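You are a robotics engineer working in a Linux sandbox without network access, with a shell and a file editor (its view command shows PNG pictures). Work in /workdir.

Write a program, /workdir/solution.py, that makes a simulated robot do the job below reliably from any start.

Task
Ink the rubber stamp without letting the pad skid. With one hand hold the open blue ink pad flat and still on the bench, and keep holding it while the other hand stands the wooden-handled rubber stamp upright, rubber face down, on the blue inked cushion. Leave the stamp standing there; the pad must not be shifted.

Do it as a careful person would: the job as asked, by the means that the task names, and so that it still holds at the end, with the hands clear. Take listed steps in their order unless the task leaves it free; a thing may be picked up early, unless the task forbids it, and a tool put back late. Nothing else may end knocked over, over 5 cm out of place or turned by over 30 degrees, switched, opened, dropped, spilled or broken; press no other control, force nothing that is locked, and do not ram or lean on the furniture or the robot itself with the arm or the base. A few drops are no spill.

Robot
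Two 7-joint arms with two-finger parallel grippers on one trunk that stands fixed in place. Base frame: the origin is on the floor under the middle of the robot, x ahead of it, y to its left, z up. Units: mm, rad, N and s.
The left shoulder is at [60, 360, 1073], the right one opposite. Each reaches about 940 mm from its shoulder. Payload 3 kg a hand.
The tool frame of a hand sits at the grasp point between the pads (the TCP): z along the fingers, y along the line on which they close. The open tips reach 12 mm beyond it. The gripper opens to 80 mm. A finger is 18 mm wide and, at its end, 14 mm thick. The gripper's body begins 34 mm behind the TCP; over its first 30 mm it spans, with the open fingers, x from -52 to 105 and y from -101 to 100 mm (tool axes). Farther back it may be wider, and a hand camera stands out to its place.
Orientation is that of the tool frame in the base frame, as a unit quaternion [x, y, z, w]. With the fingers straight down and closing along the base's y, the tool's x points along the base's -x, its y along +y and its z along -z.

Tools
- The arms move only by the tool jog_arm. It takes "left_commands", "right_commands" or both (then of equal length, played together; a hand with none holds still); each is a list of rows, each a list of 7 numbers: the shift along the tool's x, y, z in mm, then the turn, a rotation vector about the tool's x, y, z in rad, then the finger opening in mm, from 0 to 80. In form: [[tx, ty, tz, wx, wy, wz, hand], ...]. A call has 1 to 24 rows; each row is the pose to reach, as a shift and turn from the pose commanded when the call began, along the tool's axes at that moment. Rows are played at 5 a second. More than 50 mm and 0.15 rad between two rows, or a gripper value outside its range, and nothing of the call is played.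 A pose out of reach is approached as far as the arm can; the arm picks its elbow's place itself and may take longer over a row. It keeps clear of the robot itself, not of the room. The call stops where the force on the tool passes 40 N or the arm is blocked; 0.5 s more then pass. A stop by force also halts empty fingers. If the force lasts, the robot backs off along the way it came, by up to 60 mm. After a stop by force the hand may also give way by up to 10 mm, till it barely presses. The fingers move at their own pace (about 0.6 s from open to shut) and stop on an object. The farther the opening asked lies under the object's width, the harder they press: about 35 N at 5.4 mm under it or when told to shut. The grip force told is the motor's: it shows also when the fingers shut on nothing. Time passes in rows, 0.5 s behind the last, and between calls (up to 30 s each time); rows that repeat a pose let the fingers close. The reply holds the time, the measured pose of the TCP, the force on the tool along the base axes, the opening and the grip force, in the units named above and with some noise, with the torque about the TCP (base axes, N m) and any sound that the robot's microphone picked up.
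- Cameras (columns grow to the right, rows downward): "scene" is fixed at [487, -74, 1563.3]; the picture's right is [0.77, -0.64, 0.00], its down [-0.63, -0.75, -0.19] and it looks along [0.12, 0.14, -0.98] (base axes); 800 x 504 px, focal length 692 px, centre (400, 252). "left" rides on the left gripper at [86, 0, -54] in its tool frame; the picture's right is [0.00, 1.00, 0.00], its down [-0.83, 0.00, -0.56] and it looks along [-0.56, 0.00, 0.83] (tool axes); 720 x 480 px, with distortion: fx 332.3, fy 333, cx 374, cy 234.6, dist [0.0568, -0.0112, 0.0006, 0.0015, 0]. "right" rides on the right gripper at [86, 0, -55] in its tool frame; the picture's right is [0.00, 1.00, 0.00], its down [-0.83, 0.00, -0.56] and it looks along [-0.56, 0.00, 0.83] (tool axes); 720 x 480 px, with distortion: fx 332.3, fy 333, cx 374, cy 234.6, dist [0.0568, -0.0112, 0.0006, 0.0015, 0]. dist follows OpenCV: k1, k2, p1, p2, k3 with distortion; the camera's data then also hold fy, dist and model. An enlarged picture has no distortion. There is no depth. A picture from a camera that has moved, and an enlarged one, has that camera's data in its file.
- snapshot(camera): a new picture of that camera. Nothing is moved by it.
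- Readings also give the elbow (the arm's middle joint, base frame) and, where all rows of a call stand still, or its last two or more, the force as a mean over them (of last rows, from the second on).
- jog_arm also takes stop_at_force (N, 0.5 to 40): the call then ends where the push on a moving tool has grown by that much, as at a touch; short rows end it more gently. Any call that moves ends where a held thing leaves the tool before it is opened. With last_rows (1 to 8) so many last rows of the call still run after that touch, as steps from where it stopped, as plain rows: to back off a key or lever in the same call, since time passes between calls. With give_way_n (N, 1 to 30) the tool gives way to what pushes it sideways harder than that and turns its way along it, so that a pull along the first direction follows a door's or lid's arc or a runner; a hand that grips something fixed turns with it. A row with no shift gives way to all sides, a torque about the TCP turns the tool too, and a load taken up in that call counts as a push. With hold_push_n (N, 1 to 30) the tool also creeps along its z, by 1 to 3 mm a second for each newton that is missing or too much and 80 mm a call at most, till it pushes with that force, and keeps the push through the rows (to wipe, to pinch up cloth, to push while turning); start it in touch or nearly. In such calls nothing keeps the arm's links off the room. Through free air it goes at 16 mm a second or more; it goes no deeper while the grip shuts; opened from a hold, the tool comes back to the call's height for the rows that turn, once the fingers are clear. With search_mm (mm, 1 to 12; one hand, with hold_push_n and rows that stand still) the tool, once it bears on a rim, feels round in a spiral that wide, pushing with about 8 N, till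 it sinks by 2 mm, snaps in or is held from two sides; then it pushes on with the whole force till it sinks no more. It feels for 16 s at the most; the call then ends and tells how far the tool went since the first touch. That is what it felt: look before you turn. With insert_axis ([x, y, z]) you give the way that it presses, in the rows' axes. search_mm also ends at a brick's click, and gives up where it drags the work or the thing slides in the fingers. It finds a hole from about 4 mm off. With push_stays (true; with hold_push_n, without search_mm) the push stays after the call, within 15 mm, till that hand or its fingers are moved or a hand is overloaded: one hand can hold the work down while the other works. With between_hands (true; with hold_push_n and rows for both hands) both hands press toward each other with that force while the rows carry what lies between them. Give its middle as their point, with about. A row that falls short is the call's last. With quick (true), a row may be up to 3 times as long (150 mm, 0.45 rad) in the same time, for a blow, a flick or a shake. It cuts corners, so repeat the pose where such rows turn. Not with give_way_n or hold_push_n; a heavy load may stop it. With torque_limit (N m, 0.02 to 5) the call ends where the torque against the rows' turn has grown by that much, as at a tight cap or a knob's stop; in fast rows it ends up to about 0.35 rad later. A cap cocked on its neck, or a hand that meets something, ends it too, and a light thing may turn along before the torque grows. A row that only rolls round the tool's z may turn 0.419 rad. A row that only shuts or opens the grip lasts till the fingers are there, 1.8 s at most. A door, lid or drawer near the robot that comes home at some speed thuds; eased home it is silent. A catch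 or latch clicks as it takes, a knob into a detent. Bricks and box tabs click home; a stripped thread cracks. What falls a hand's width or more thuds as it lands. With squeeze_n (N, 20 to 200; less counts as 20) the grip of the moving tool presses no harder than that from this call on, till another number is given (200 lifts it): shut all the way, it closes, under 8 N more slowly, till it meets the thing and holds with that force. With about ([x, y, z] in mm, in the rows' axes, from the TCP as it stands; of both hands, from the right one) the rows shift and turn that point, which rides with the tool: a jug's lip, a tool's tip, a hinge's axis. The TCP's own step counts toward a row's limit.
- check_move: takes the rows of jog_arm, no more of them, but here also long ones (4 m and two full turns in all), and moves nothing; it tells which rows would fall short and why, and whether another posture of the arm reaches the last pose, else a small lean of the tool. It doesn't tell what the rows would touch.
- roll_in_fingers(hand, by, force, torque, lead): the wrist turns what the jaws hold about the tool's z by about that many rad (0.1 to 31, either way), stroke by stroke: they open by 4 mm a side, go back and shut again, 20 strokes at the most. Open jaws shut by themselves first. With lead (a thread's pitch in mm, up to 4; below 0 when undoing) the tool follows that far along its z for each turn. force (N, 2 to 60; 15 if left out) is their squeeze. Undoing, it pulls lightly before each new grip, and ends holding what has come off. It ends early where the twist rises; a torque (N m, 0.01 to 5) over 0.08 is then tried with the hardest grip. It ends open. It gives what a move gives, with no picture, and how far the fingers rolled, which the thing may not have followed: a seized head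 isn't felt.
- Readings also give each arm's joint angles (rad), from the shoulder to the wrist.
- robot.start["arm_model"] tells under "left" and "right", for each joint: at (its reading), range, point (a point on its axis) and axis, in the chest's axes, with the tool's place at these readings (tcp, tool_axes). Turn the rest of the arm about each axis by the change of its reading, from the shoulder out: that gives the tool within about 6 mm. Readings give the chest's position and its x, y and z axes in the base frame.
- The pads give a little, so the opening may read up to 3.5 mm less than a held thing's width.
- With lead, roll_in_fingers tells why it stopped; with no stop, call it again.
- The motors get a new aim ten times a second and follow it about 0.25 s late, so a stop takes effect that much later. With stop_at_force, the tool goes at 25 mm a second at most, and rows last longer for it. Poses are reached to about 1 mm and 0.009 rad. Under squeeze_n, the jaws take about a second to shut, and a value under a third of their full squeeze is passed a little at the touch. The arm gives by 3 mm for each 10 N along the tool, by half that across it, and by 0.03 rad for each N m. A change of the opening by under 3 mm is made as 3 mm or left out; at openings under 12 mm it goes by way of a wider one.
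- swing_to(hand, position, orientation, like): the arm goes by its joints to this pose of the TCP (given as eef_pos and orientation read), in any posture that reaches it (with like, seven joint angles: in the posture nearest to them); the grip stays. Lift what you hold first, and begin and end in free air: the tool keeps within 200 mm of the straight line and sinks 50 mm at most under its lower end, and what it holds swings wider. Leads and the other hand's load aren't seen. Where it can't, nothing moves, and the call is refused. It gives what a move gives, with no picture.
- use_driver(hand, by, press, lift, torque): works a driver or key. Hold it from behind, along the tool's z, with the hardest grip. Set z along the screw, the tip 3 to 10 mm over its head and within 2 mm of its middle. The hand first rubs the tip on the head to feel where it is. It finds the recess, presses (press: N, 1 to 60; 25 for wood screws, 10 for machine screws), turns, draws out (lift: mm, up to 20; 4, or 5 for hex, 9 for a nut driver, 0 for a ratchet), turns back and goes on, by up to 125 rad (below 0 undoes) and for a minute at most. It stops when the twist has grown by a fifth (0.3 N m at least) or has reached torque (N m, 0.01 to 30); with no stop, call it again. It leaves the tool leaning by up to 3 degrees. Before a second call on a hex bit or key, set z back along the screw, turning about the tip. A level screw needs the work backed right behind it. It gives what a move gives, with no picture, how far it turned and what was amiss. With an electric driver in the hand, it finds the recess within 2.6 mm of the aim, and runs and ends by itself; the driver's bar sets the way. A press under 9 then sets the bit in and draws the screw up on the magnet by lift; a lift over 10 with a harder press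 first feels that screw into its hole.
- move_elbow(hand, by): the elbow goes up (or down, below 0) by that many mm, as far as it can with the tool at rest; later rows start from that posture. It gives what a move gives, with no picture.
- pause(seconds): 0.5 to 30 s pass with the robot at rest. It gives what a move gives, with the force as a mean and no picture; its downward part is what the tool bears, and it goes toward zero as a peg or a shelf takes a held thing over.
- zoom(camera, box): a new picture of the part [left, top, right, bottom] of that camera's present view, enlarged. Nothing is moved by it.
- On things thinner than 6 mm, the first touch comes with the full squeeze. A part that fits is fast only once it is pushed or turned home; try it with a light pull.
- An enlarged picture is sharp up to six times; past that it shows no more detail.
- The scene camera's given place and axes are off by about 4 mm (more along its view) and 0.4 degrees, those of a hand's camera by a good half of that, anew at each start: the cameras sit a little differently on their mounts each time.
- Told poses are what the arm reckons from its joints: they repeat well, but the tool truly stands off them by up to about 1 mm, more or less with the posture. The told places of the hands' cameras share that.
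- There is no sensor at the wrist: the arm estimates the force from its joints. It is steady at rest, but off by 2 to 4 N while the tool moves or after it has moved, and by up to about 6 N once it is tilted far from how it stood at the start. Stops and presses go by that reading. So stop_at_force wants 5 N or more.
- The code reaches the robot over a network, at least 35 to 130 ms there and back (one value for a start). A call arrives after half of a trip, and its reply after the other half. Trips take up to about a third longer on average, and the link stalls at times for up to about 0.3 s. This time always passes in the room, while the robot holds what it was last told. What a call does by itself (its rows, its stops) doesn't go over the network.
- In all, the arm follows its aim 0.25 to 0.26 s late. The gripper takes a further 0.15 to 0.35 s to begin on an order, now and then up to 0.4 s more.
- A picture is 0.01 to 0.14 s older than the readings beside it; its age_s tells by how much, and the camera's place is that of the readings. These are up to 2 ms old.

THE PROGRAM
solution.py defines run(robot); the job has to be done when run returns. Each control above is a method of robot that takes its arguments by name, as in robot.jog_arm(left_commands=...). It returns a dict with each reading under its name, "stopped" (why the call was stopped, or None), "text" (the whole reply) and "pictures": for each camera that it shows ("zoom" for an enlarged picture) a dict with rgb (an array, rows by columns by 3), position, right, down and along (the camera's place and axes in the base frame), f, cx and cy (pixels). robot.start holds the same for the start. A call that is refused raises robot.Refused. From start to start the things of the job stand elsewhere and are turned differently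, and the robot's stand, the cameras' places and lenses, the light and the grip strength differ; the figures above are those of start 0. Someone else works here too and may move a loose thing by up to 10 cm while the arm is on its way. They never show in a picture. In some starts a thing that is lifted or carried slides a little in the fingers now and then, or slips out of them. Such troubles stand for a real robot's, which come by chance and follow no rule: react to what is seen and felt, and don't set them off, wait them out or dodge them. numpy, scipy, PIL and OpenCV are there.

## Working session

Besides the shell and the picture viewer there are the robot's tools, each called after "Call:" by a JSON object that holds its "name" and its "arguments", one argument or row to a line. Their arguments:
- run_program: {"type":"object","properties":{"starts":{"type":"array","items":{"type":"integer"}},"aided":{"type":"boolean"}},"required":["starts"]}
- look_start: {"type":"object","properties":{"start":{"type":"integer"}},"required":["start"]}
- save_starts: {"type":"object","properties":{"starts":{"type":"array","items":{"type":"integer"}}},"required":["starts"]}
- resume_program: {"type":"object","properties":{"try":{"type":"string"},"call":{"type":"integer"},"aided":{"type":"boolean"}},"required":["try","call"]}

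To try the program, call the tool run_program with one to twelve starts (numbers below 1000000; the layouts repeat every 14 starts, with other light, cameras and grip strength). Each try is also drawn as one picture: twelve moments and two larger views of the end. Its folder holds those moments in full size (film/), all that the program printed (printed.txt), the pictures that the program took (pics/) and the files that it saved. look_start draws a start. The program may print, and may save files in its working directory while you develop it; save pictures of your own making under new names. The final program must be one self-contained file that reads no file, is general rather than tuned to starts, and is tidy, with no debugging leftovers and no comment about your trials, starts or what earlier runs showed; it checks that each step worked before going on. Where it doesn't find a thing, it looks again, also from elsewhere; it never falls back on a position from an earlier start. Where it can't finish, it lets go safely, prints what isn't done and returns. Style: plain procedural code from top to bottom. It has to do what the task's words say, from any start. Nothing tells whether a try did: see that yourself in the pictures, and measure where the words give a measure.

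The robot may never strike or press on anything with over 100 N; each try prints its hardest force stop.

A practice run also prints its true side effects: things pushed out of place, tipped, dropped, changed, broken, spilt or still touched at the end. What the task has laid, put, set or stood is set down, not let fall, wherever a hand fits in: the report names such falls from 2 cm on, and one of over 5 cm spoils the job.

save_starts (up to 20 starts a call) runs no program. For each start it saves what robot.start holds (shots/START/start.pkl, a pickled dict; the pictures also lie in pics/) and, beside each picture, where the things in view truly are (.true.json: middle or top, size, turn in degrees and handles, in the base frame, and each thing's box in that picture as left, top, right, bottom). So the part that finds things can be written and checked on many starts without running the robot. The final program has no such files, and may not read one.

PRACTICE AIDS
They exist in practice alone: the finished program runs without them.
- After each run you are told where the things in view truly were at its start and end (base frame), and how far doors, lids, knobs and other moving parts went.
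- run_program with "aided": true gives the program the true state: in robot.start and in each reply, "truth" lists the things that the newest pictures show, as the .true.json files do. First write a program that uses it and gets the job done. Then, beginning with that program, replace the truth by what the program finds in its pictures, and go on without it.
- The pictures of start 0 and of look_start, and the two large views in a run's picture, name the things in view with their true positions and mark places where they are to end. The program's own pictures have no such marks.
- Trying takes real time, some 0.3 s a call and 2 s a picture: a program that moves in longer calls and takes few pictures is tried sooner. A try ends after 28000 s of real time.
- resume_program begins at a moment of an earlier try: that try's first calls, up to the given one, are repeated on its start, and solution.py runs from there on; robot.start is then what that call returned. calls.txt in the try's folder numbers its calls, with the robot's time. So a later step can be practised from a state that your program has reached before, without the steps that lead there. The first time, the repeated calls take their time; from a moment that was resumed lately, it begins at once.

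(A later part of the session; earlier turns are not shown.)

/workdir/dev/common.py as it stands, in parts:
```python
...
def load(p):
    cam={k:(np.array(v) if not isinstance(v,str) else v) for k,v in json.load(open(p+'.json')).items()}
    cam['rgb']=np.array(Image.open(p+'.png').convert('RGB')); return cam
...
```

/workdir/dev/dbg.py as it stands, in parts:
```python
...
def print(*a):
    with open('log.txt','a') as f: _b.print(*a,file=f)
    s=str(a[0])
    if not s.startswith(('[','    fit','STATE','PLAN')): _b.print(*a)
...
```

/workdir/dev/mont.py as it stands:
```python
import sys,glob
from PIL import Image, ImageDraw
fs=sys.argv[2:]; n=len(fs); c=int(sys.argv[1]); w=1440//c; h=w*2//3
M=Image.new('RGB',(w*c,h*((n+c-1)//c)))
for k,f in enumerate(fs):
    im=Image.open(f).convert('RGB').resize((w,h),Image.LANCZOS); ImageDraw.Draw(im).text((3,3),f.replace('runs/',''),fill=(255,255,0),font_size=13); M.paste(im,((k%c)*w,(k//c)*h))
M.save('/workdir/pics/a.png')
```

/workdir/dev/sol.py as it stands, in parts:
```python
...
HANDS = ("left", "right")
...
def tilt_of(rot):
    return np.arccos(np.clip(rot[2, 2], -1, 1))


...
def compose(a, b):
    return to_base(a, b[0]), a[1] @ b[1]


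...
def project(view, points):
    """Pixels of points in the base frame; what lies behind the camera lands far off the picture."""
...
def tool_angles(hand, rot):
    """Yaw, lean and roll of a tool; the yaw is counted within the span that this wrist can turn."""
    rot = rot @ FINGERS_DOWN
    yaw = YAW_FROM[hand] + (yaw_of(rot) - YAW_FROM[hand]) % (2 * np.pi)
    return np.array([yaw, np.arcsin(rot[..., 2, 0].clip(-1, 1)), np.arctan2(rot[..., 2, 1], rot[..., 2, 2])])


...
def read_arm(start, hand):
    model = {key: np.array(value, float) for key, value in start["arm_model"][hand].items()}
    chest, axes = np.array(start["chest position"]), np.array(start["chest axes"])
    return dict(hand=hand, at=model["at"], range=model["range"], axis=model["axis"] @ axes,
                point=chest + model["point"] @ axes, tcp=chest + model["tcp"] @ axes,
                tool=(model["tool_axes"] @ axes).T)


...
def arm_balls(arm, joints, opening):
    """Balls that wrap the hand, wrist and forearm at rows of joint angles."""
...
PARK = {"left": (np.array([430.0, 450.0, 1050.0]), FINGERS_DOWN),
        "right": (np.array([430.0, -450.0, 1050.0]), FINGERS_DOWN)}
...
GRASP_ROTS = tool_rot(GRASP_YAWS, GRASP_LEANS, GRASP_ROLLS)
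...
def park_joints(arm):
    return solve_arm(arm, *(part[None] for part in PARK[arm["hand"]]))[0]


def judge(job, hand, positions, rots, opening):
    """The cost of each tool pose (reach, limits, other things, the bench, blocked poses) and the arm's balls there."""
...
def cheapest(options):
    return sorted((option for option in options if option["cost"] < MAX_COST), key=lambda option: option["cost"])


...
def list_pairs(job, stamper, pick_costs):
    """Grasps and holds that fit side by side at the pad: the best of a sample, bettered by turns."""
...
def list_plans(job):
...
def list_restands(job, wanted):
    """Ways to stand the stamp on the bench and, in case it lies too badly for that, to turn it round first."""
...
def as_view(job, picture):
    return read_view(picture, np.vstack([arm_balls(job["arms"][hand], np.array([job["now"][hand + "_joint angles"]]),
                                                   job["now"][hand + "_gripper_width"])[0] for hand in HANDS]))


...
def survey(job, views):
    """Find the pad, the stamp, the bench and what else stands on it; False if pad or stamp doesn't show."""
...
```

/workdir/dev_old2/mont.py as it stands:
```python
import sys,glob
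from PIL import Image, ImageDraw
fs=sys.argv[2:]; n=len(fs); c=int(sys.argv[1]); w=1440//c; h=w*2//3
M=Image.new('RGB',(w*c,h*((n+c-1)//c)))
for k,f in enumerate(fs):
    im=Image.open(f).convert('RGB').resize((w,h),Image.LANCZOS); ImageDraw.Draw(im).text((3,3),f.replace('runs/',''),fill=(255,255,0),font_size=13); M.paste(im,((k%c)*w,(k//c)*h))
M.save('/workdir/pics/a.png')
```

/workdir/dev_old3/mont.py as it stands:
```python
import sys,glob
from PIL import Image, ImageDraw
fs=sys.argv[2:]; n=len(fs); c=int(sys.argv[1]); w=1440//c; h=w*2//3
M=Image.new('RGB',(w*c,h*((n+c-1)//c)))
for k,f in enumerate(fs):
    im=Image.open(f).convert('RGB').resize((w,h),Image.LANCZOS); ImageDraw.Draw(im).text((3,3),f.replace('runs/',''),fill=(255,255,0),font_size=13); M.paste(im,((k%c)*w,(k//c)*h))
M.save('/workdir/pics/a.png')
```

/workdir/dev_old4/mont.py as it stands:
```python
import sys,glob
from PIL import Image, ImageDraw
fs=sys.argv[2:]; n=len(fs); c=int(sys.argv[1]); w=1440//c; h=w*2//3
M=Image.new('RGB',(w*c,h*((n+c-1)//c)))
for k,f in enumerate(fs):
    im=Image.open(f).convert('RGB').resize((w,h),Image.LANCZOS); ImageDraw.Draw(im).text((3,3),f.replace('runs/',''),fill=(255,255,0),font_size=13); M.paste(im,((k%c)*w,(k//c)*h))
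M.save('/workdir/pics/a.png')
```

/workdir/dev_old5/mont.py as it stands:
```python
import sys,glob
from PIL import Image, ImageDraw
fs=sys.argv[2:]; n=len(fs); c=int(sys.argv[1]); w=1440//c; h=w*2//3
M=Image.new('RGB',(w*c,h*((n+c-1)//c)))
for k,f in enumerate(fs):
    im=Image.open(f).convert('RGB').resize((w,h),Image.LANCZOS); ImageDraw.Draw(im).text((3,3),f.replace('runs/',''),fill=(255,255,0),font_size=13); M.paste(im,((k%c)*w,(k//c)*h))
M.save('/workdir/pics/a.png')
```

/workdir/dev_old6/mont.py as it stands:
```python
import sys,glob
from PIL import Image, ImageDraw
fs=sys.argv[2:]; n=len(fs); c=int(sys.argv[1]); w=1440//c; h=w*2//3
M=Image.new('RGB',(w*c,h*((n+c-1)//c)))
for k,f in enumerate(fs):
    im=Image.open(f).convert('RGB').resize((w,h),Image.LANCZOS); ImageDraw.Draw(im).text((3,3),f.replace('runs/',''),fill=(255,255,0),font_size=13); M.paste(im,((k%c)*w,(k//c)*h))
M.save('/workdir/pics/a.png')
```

View /workdir/runs/027_start119/film.png

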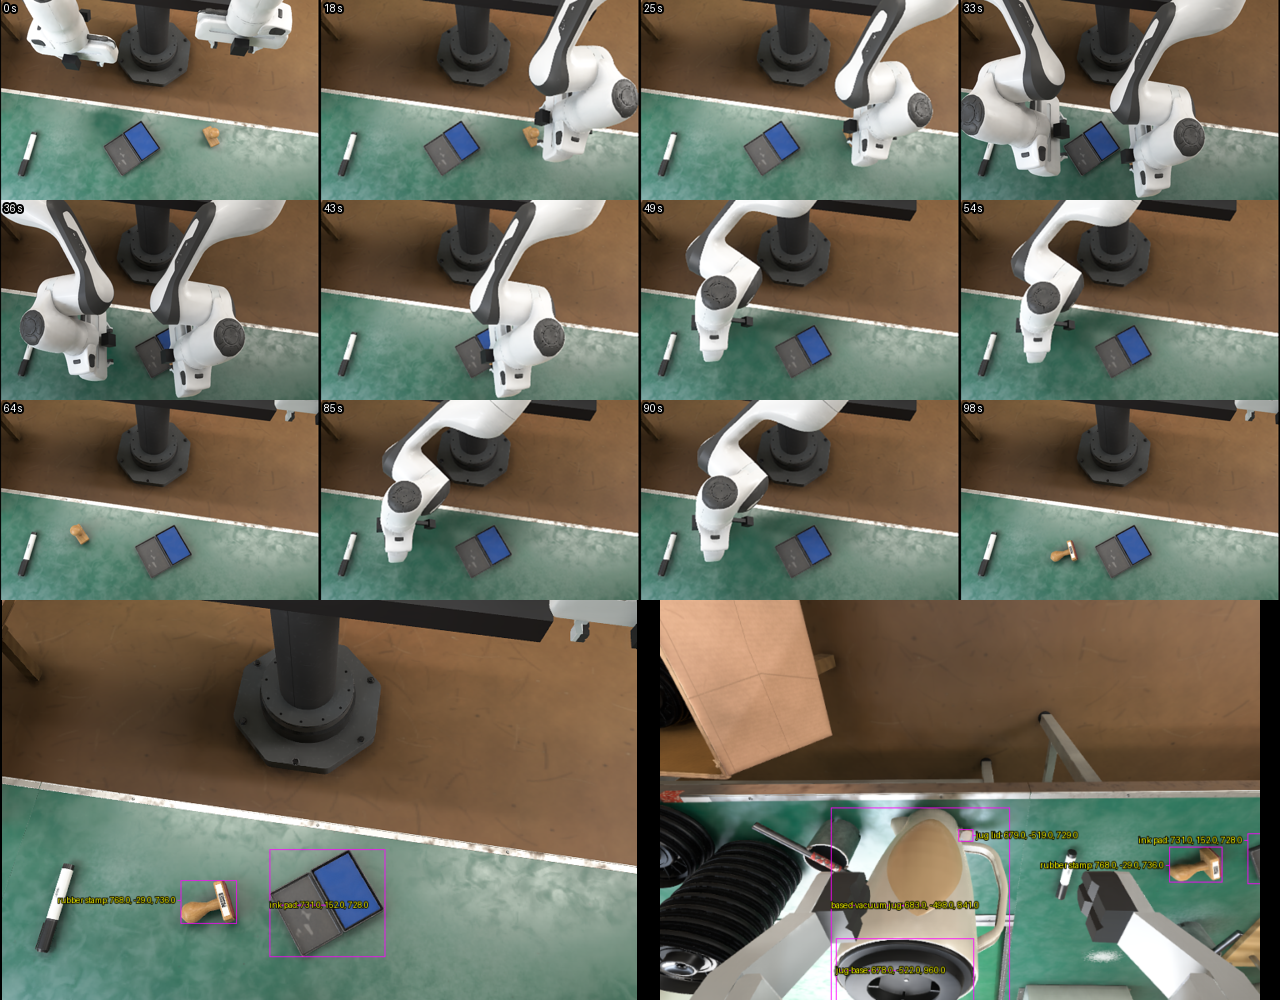

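```bash
cd /workdir && cat > solution.py <<'F'
def run(robot):
    print(robot.start["text"])
    robot.snapshot(camera="right"); robot.snapshot(camera="scene")
F
```

```text
(no output)
```

Call:
{"name": "resume_program", "arguments": {
  "try": "026_start112",
  "call": 10,
  "aided": true
}}

```text
start 112: the program ran to its end; ended at 30 s after 2 calls; force stops 0; side effects: stamp tipped; picture: runs/028_start112/film.png
truly, at the start (base frame, mm): ink pad middle [605.0, 35.0, 728.0], turned 11.0 degrees; rubber stamp middle [762.0, 11.0, 759.0], turned 49.0 degrees; ink pad top [612.0, -1.0, 734.0], turned 11.0 degrees; based vacuum jug middle [633.0, -498.0, 841.0], turned 78.0 degrees; marker pen middle [750.0, -260.0, 729.0], turned 0.0 degrees; jug lid middle [629.0, -519.0, 729.0], turned to 0.0 degrees (shut 0.0, open 70.0); baseless vacuum jug middle [942.0, 592.0, 841.0], turned 30.0 degrees
truly, at the end (base frame, mm): ink pad middle [605.0, 35.0, 728.0], turned 11.0 degrees; rubber stamp middle [786.0, 36.0, 736.0], turned 101.0 degrees; ink pad top [612.0, -1.0, 734.0], turned 11.0 degrees; socket wrench middle [950.0, 60.0, 756.0], turned -10.0 degrees; marker pen middle [750.0, -260.0, 729.0], turned 0.0 degrees
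truly, parts that move: jug lid turns from 0 (shut) to 70 (open) degrees: 0 at the start, 0 to 0 on the way, 0 at the end
time: 29.7
left_eef_pos: [431.1, 449.6, 1050.2]
left_orientation: [0.0, 1.0, 0.001, 0.0]
left_wrist_force: [-0.5, 1.6, -0.2]
left_wrist_torque: [-0.06, -0.06, 0.02]
left_gripper_width: 80.2
left_grip_force: 0.2
left_joint angles: [-0.089, -0.494, -0.143, 2.618, -0.08, 1.014, -0.171]
left_elbow: [-19.0, 365.0, 1390.1]
right_eef_pos: [744.9, 5.1, 815.9]
right_orientation: [-0.476, 0.863, 0.083, 0.149]
right_wrist_force: [0.1, -1.1, 1.0]
right_wrist_torque: [0.06, 0.11, 0.05]
right_gripper_width: 0.0
right_grip_force: 20.8
right_joint angles: [0.077, 1.007, 0.497, 1.417, -0.389, 0.536, -0.393]
right_elbow: [361.9, -297.0, 1181.1]
right joints allow a turn about the tool's z of: [3.142, -3.491]
chest position: [0.1, 0.0, 1073.0]
chest axes: [[1.0, -0.0001, 0.0], [0.0001, 1.0, 0.0001], [0.0, -0.0001, 1.0]]
stopped in row 11 (right hand): the held thing left the tool; the commanded pose is now the measured one
```

Call:
{"name": "resume_program", "arguments": {
  "try": "026_start112",
  "call": 92,
  "aided": true
}}

```text
start 112: the program ran to its end; ended at 331 s after 2 calls; force stops 0; side effects: stamp tipped; stamp is still touched; picture: runs/029_start112/film.png
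truly, at the start (base frame, mm): ink pad middle [605.0, 35.0, 728.0], turned 11.0 degrees; rubber stamp middle [762.0, 11.0, 759.0], turned 49.0 degrees; ink pad top [612.0, -1.0, 734.0], turned 11.0 degrees; based vacuum jug middle [633.0, -498.0, 841.0], turned 78.0 degrees; marker pen middle [750.0, -260.0, 729.0], turned 0.0 degrees; jug lid middle [629.0, -519.0, 729.0], turned to 0.0 degrees (shut 0.0, open 70.0); baseless vacuum jug middle [942.0, 592.0, 841.0], turned 30.0 degrees
truly, at the end (base frame, mm): ink pad middle [605.0, 35.0, 728.0], turned 11.0 degrees; rubber stamp middle [767.0, 105.0, 743.0], turned -98.0 degrees; ink pad top [612.0, -1.0, 734.0], turned 11.0 degrees; socket wrench middle [950.0, 60.0, 756.0], turned -10.0 degrees; marker pen middle [750.0, -260.0, 729.0], turned 0.0 degrees; jug base middle [628.0, -522.0, 960.0], turned 78.0 degrees; based vacuum jug middle [1229.0, 154.0, 841.0], turned -15.0 degrees
truly, parts that move: jug lid turns from 0 (shut) to 70 (open) degrees: 0 at the start, 0 to 0 on the way, 0 at the end
time: 330.6
left_eef_pos: [788.2, 38.3, 797.9]
left_orientation: [0.971, 0.096, 0.219, -0.023]
left_wrist_force: [-0.3, 1.5, 0.9]
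left_wrist_torque: [-0.11, -0.19, 0.03]
left_gripper_width: 80.2
left_grip_force: 0.1
left_joint angles: [0.332, 1.025, 0.14, 1.295, -0.723, 0.562, -1.993]
left_elbow: [352.1, 247.9, 1167.1]
right_eef_pos: [283.8, -296.6, 1046.2]
right_orientation: [0.188, 0.982, 0.0, 0.004]
right_wrist_force: [-0.4, 0.6, 0.6]
right_wrist_torque: [-0.13, -0.12, 0.03]
right_gripper_width: 80.2
right_grip_force: 0.1
right_joint angles: [0.093, -1.133, 0.178, 2.983, 0.166, 1.283, 0.501]
right_elbow: [-191.7, -369.2, 1279.9]
left joints allow a turn about the tool's z of: [1.745, -4.887]
chest position: [-0.0, 0.1, 1073.0]
chest axes: [[1.0, 0.0, 0.0001], [0.0, 1.0, 0.0], [-0.0001, 0.0, 1.0]]
```

Call:
{"name": "resume_program", "arguments": {
  "try": "026_start112",
  "call": 128,
  "aided": true
}}

```text
start 112: the program ran to its end; ended at 461 s after 2 calls; force stops 0; side effects: stamp tipped; stamp is still touched; picture: runs/030_start112/film.png
truly, at the start (base frame, mm): ink pad middle [605.0, 35.0, 728.0], turned 11.0 degrees; rubber stamp middle [762.0, 11.0, 759.0], turned 49.0 degrees; ink pad top [612.0, -1.0, 734.0], turned 11.0 degrees; based vacuum jug middle [633.0, -498.0, 841.0], turned 78.0 degrees; marker pen middle [750.0, -260.0, 729.0], turned 0.0 degrees; jug lid middle [629.0, -519.0, 729.0], turned to 0.0 degrees (shut 0.0, open 70.0); baseless vacuum jug middle [942.0, 592.0, 841.0], turned 30.0 degrees
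truly, at the end (base frame, mm): ink pad middle [605.0, 35.0, 728.0], turned 11.0 degrees; rubber stamp middle [767.0, 105.0, 742.0], turned -99.0 degrees; ink pad top [612.0, -1.0, 734.0], turned 11.0 degrees; socket wrench middle [950.0, 60.0, 756.0], turned -10.0 degrees; marker pen middle [750.0, -260.0, 729.0], turned 0.0 degrees; jug base middle [628.0, -522.0, 960.0], turned 78.0 degrees; based vacuum jug middle [1229.0, 154.0, 841.0], turned -15.0 degrees
truly, parts that move: jug lid turns from 0 (shut) to 70 (open) degrees: 0 at the start, 0 to 0 on the way, 0 at the end
time: 460.2
left_eef_pos: [788.6, 37.0, 798.1]
left_orientation: [0.97, 0.098, 0.219, -0.024]
left_wrist_force: [-1.7, 1.0, 0.9]
left_wrist_torque: [-0.13, -0.3, 0.1]
left_gripper_width: 80.2
left_grip_force: 0.1
left_joint angles: [0.333, 1.026, 0.14, 1.29, -0.721, 0.565, -1.988]
left_elbow: [352.1, 246.9, 1167.1]
right_eef_pos: [283.8, -296.7, 1046.2]
right_orientation: [0.188, 0.982, 0.0, 0.004]
right_wrist_force: [-0.2, -0.6, 0.7]
right_wrist_torque: [-0.02, -0.02, -0.14]
right_gripper_width: 80.2
right_grip_force: 0.1
right_joint angles: [0.093, -1.133, 0.178, 2.983, 0.166, 1.283, 0.501]
right_elbow: [-191.7, -369.2, 1279.9]
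left joints allow a turn about the tool's z of: [1.745, -4.887]
chest position: [0.1, 0.1, 1073.0]
chest axes: [[1.0, 0.0, 0.0], [0.0, 1.0, 0.0], [0.0, 0.0, 1.0]]
```

Call:
{"name": "resume_program", "arguments": {
  "try": "026_start112",
  "call": 140,
  "aided": true
}}

```text
start 112: the program ran to its end; ended at 505 s after 2 calls; force stops 0; side effects: stamp tipped; stamp is still touched; picture: runs/031_start112/film.png
truly, at the start (base frame, mm): ink pad middle [605.0, 35.0, 728.0], turned 11.0 degrees; rubber stamp middle [762.0, 11.0, 759.0], turned 49.0 degrees; ink pad top [612.0, -1.0, 734.0], turned 11.0 degrees; based vacuum jug middle [633.0, -498.0, 841.0], turned 78.0 degrees; marker pen middle [750.0, -260.0, 729.0], turned 0.0 degrees; jug lid middle [629.0, -519.0, 729.0], turned to 0.0 degrees (shut 0.0, open 70.0); baseless vacuum jug middle [942.0, 592.0, 841.0], turned 30.0 degrees
truly, at the end (base frame, mm): ink pad middle [605.0, 35.0, 728.0], turned 11.0 degrees; rubber stamp middle [767.0, 105.0, 742.0], turned -98.0 degrees; ink pad top [612.0, -1.0, 734.0], turned 11.0 degrees; socket wrench middle [950.0, 60.0, 756.0], turned -10.0 degrees; marker pen middle [750.0, -260.0, 729.0], turned 0.0 degrees; jug base middle [628.0, -522.0, 960.0], turned 78.0 degrees; based vacuum jug middle [1229.0, 154.0, 841.0], turned -15.0 degrees
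truly, parts that move: jug lid turns from 0 (shut) to 70 (open) degrees: 0 at the start, 0 to 0 on the way, 0 at the end
time: 504.3
left_eef_pos: [788.7, 38.2, 798.2]
left_orientation: [0.97, 0.1, 0.218, -0.025]
left_wrist_force: [-1.5, 1.2, -0.3]
left_wrist_torque: [-0.18, -0.3, 0.0]
left_gripper_width: 80.2
left_grip_force: 0.1
left_joint angles: [0.332, 1.026, 0.143, 1.29, -0.724, 0.569, -1.984]
left_elbow: [352.1, 246.9, 1167.1]
right_eef_pos: [283.8, -296.7, 1046.2]
right_orientation: [0.188, 0.982, 0.0, 0.004]
right_wrist_force: [0.7, 0.4, -0.1]
right_wrist_torque: [-0.01, 0.14, 0.05]
right_gripper_width: 80.2
right_grip_force: 0.1
right_joint angles: [0.093, -1.133, 0.178, 2.983, 0.166, 1.283, 0.501]
right_elbow: [-191.7, -369.2, 1279.9]
left joints allow a turn about the tool's z of: [1.745, -4.712]
chest position: [0.1, 0.1, 1073.0]
chest axes: [[1.0, 0.0, 0.0], [0.0, 1.0, 0.0], [0.0, 0.0, 1.0]]
```

```bash
cd /workdir && python - <<'F'
import glob,json,numpy as np
fs=sorted(glob.glob('runs/026_start112/pics/*_left.json'))
out=[]
for f in fs:
    j=json.load(open(f)); p=np.array(j['position'])
    if p[2]<960 and p[0]>700:
        print(f[-13:],p.round(),np.round(j['along'],2))
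        if p[2]<830: out.append(f[:-4]+'png')
open('/tmp/l','w').write(' '.join(out))
F
python dev/mont.py 4 $(cat /tmp/l)
```

```text
025_left.json [839.  49. 880.] [-0.16 -0.04 -0.99]
028_left.json [858.  50. 820.] [-0.16 -0.03 -0.99]
041_left.json [834.  48. 881.] [-0.15 -0.03 -0.99]
044_left.json [858.  52. 821.] [-0.16 -0.03 -0.99]
057_left.json [840.  48. 881.] [-0.15 -0.03 -0.99]
059_left.json [857.  50. 821.] [-0.16 -0.03 -0.99]
071_left.json [834.  50. 882.] [-0.15 -0.03 -0.99]
074_left.json [857.  50. 820.] [-0.16 -0.03 -0.99]
085_left.json [835.  48. 881.] [-0.16 -0.03 -0.99]
087_left.json [857.  51. 820.] [-0.16 -0.03 -0.99]
099_left.json [834.  50. 882.] [-0.16 -0.04 -0.99]
101_left.json [857.  50. 821.] [-0.16 -0.03 -0.99]
113_left.json [836.  49. 882.] [-0.16 -0.04 -0.99]
115_left.json [857.  50. 821.] [-0.16 -0.03 -0.99]
127_left.json [839.  50. 881.] [-0.15 -0.03 -0.99]
129_left.json [857.  50. 820.] [-0.16 -0.03 -0.99]
141_left.json [835.  48. 881.] [-0.16 -0.03 -0.99]
143_left.json [858.  50. 821.] [-0.16 -0.04 -0.99]
154_left.json [835.  48. 882.] [-0.16 -0.03 -0.99]
156_left.json [858.  49. 820.] [-0.16 -0.03 -0.99]
167_left.json [840.  48. 881.] [-0.16 -0.04 -0.99]
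169_left.json [858.  52. 820.] [-0.16 -0.04 -0.99]
180_left.json [836.  48. 881.] [-0.16 -0.04 -0.99]
182_left.json [858.  51. 820.] [-0.16 -0.03 -0.99]
192_left.json [840.  48. 883.] [-0.16 -0.04 -0.99]
195_left.json [858.  50. 820.] [-0.16 -0.03 -0.99]
205_left.json [840.  50. 882.] [-0.16 -0.03 -0.99]
207_left.json [859.  50. 820.] [-0.16 -0.03 -0.99]
```

View /workdir/pics/a.png

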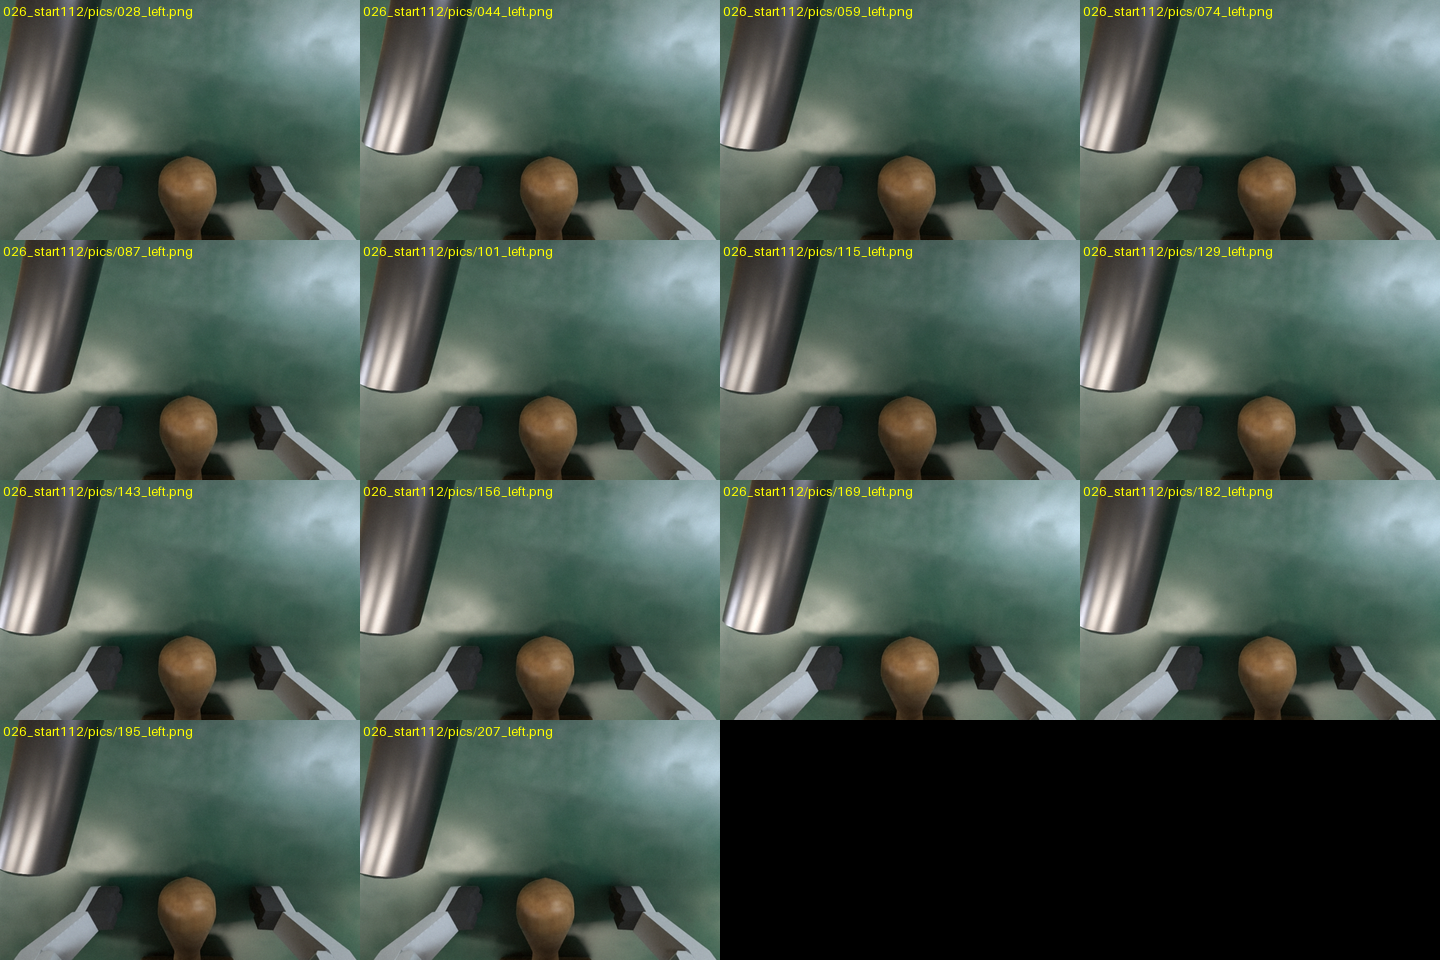

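```bash
cd /workdir && cat dev/common.py; cat dev/t16.py; cat dev/t13.py | head -60; ls shots | tr '\n' ' '
```

```text
import sys,pickle,json,time; sys.path.insert(0,'/workdir/dev')
from sol import *
from PIL import Image
def load(p):
    cam={k:(np.array(v) if not isinstance(v,str) else v) for k,v in json.load(open(p+'.json')).items()}
    cam['rgb']=np.array(Image.open(p+'.png').convert('RGB')); return cam
def shot(i):
    s=pickle.load(open(f'/workdir/shots/{i}/start.pkl','rb'))
    arms={h:read_arm(s,h) for h in HANDS}
    balls=np.vstack([arm_balls(arms[h],np.array([s[h+'_joint angles']]),80)[0] for h in HANDS])
    views=[read_view(s['pictures'][c],balls) for c in ('scene','left','right')]
    t=json.load(open(f'/workdir/shots/{i}/pics/000_scene.true.json'))['things']
    top=[a for a in t if a['name']=='ink pad' and 'top' in a][0]; st=[a for a in t if a['name']=='rubber stamp'][0]
    return s,arms,views,top,st
from t4 import *
import sol
A=lambda h,R:np.degrees(tool_angles(h,R)).round()
job=mkjob(13); job['now']=dict(job['now'])
for h in HANDS: job['now'][h+'_eef_pos']=PARK[h][0]; job['now'][h+'_orientation']=[0,1,0,0]
pairs = cheapest(pair for hand in HANDS for pair in list_pairs(job, hand, np.zeros(len(GRASP_ROTS))))
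R=turn('z',np.radians(76+90))@turn('x',np.pi/2); job['stamp']=(np.array([775,63,736])-R@KNOB/2,R)
print(job['pad'][0],pairs[0]['stamper'],A(pairs[0]['stamper'],pairs[0]['grasp'][1]))
for o in list_moves(job,(np.zeros(3),np.eye(3)),pairs[0])[:4]:
    S=o['stamper']; g=o['grasp']; e=lifted(o['goal'],g); st=carry_start(job,g); d=compose(o['goal'],g); pk=compose(job['stamp'],g)
    J=lambda p,op=80:judge(job,S,p[0][None],p[1][None],op)[0][0].round()
    print(S,round(o['cost']),A(S,pk[1]),A(S,d[1]),o['goal'][0],'pick',J(pk),'set',J(d),'trail',trail_cost(job,o['goal'][0]).round(),'carry',judge_way(job,S,[st,before_tipping(S,st,e),e],32)[0].round(),judge_way(job,S,[st,e],32)[0].round(),'fetch',judge_fetch(job,S,g))
s,arms,views,top,st=shot(13)
im=views[0]['rgb'].copy()
for u,v in project(views[0],job['clutter'].data).astype(int): cv2.circle(im,(u,v),1,(255,0,255),-1)
sp=grid([720])[::6,::6,0][job['bare'][::6,::6]>48]; sp=sp[~over_pad(job['pad'],sp,70)]
for u,v in project(views[0],sp).astype(int): cv2.circle(im,(u,v),2,(255,255,0),-1)
Image.fromarray(im).save('/workdir/pics/a.png')
from t4 import *
import sol
rng=np.random.default_rng(int(sys.argv[1]))
A=lambda h,R:np.degrees(tool_angles(h,R)).round()
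for i in range(int(sys.argv[1]),14,2):
    job=mkjob(i); job['now']=dict(job['now'])
    for h in HANDS: job['now'][h+'_eef_pos']=PARK[h][0]; job['now'][h+'_orientation']=[0,1,0,0]
    pairs = cheapest(pair for hand in HANDS for pair in list_pairs(job, hand, np.zeros(len(GRASP_ROTS))))
    st0=job['stamp']
    for k in range(5):
        for _ in range(100):
            c=st0[0]+rng.uniform(0,.8)*(job['pad'][0]-st0[0])+np.append(rng.uniform(-50,50,2),0)
            R=turn('z',rng.uniform(0,6.28))@turn('x',np.pi/2); P=np.append(c[:2],736)-R@KNOB/2
            if not over_pad(job['pad'],c,50) and grid_value(job['bare'],c)>30: break
        job['stamp']=(P,R); job['restands']=0; t=time.time(); line=f"{i} {c[:2].round()} knob dir {np.degrees(np.arctan2(R[1,2],R[0,2])):.0f}"
        for step in range(3):
            o=list_restands(job,pairs[0])
            if not o: line+=' NONE'; break
            o=o[0]; S=o['stamper']; up=tilt_of(o['goal'][1])<0.1
            line+=f" | {'stand' if up else 'LAY'} {S[0]} {o['cost']:.0f} pick {A(S,job['stamp'][1]@o['grasp'][1])} set {A(S,o['goal'][1]@o['grasp'][1])} at {o['goal'][0][:2]} {o['tip_from']}"
            if up: break
            job['stamp']=o['goal']; job['restands']+=1
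        print(line,'%.0fs'%(time.time()-t),flush=True)
0 1 10 109 11 12 13 14 15 16 17 18 19 2 20 21 22 23 24 25 26 27 28 29 3 30 31 32 33 34 35 36 37 38 39 4 40 41 42 43 44 45 46 47 48 49 5 50 51 52 53 54 55 56 57 58 59 6 7 8 9 
```

Call:
{"name": "save_starts", "arguments": {
  "starts": [112,115]
}}

```text
shots/112: start.pkl, pics/000_scene.true.json, pics/000_right.true.json, pics/000_left.true.json
shots/115: start.pkl, pics/000_scene.true.json, pics/000_right.true.json, pics/000_left.true.json
```

```bash
cd /workdir/dev && cat t4.py | head -30; cat > t17.py <<'F'
from common import *
A=lambda h,R:np.degrees(tool_angles(h,R)).round()
def parked_job(start,run,names):
    s=pickle.load(open(f'/workdir/shots/{start}/start.pkl','rb'))
    arms={h:read_arm(s,h) for h in HANDS}; now=dict(s)
    for h in HANDS: now[h+'_eef_pos']=PARK[h][0]; now[h+'_orientation']=[0,1,0,0]; now[h+'_joint angles']=park_joints(arms[h])[0]
    job=dict(now=now,arms=arms,bench=None,carrier=None,placed=None,restands=0,blocked={h:[] for h in HANDS},parked={h:arm_balls(arms[h],park_joints(arms[h]),80) for h in HANDS})
    views=[as_view(job,load(f'/workdir/runs/{run}/pics/{n}')) for n in names]
    job['bench']=720.; print(survey(job,views)); return job,views
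if __name__=='__main__':
    job,views=parked_job(112,'026_start112',['017_scene','018_left','019_right'])
    print(job['stamp'][0])
    def show(o):
        S=o['stamper']; pk=compose(job['stamp'],o['grasp']); c,b=judge(job,S,pk[0][None],pk[1][None],80)
        room=(job['clutter'].query(b[0,:,:3])[0]-b[0,:,3]); print(S,'hold' in o,round(o['cost']),A(S,pk[1]),'pickcost',c.round(),'room',room.min().round(),b[0,room.argmin()].round(),'goal',o['goal'][0].round(),tilt_of(o['goal'][1]).round(1))
    for o in list_plans(job)[:4]: show(o)
    pairs = cheapest(pair for hand in HANDS for pair in list_pairs(job, hand, np.zeros(len(GRASP_ROTS))))
    for o in list_restands(job,pairs[0]): show(o)
    im=cv2.resize(views[0]['rgb'],None,fx=2,fy=2)
    for (u,v),z in zip((2*project(views[0],job['clutter'].data)).astype(int),job['clutter'].data[:,2]): cv2.circle(im,(u,v),1,(255,int(min(255,(z-720)*2)),255),-1)
    Image.fromarray(im[:600,:1000]).save('/workdir/pics/a.png')
    d=job['clutter'].data; print(d[np.linalg.norm(d[:,:2]-[870,60],axis=1)<35])
F
python t17.py
```

```text
from common import *
def mkjob(i,pad=None,stamp=None):
    s,arms,views,top,st=shot(i)
    p=(np.array(top['top'])-14*UP,turn('z',np.radians(top['yaw']))); q=(np.array(st['centre'])-39*UP,turn('z',np.radians(st['yaw'])))
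    inside,bare=map_bench(views,720)
    C=map_clutter(views,720,inside,p,q)
    job=dict(arms=arms,bench=720,inside=inside,bare=bare,pad=pad or p,stamp=stamp or q,clutter=cKDTree(C),now=s,carrier=None,restands=0,blocked=dict(left=[],right=[]))
    job["parked"] = {hand: arm_balls(arms[hand], solve_arm(arms[hand], *(part[None] for part in PARK[hand]))[0], 80) for hand in HANDS}
    return job
def show(job,P):
    S,H=P['stamper'],P['holder']
    pick=compose(job['stamp'],P['grasp']); st=compose(compose(job['pad'],P['goal']),P['grasp']); ho=compose(job['pad'],P['hold'])
    A=lambda h,p:np.degrees(tool_angles(h,p[1])).round().astype(int)
    cs,bs=judge(job,S,st[0][None],st[1][None],56); ch,bh=judge(job,H,ho[0][None],ho[1][None],0)
    q=lambda h,p:solve_arm(job['arms'][h],p[0][None],p[1][None])[0][0].round(1)
    room=lambda b:(job['clutter'].query(b[0,:,:3])[0]-b[0,:,3]).min()
    return f"{S[0]} cost {P['cost']:.0f} pick {A(S,pick)} set {A(S,st)} hold {A(H,ho)} goal {P['goal'][0][0]:.0f} {np.degrees(yaw_of(P['goal'][1])):.0f} at {P['hold'][0][:2].round()} gap {gaps(bs,bh)[0,0]:.0f} room {room(bs):.0f} {room(bh):.0f} aside {P['aside'][:2].round()} q4 {q(S,pick)[3]} {q(S,st)[3]} {q(H,ho)[3]}"
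if __name__=='__main__':
  for i in range(int(sys.argv[1]),int(sys.argv[2])):
    job=mkjob(i); t0=time.time(); plans=list_plans(job)
    print(i,len(plans),show(job,plans[0]) if plans else None,'%.1fs'%(time.time()-t0),flush=True)
True
[744.7322826  29.7477745 736.       ]
left False 100 [-169.  -25.    0.] pickcost [16.] room 9.0 [734.  39. 786.  17.] goal [750. 180. 736.] 1.6
right False 134 [198. -24.  -4.] pickcost [30.] room 16.0 [861.  56. 833.  24.] goal [ 720. -120.  736.] 1.6
right False 135 [198. -24.  -4.] pickcost [30.] room 16.0 [861.  56. 833.  24.] goal [ 720. -120.  736.] 1.6
left False 138 [-162.  -24.   -4.] pickcost [19.] room 16.0 [861.  56. 833.  24.] goal [750. 180. 736.] 1.6
left False 161 [-162.  -24.   -4.] pickcost [19.] room 16.0 [861.  56. 833.  24.] goal [690. 240. 736.] 1.6
left False 167 [-176.  -24.    4.] pickcost [45.] room 2.0 [735.  52. 787.  17.] goal [ 660. -150.  736.] 1.6
left False 175 [-176.  -24.    4.] pickcost [45.] room 2.0 [735.  52. 787.  17.] goal [ 660. -150.  736.] 1.6
right False 202 [184. -24.   4.] pickcost [73.] room 2.0 [735.  52. 787.  17.] goal [ 690. -150.  736.] 1.6
[[850.  70. 796.]
 [850.  80. 796.]
 [860.  70. 796.]
 [860.  80. 796.]
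 [870.  70. 796.]
 [870.  80. 796.]
 [880.  70. 796.]
 [880.  80. 796.]
 [880.  90. 796.]
 [890.  60. 796.]
 [890.  70. 796.]
 [890.  80. 796.]
 [900.  50. 796.]
 [900.  60. 796.]
 [900.  70. 796.]]
```

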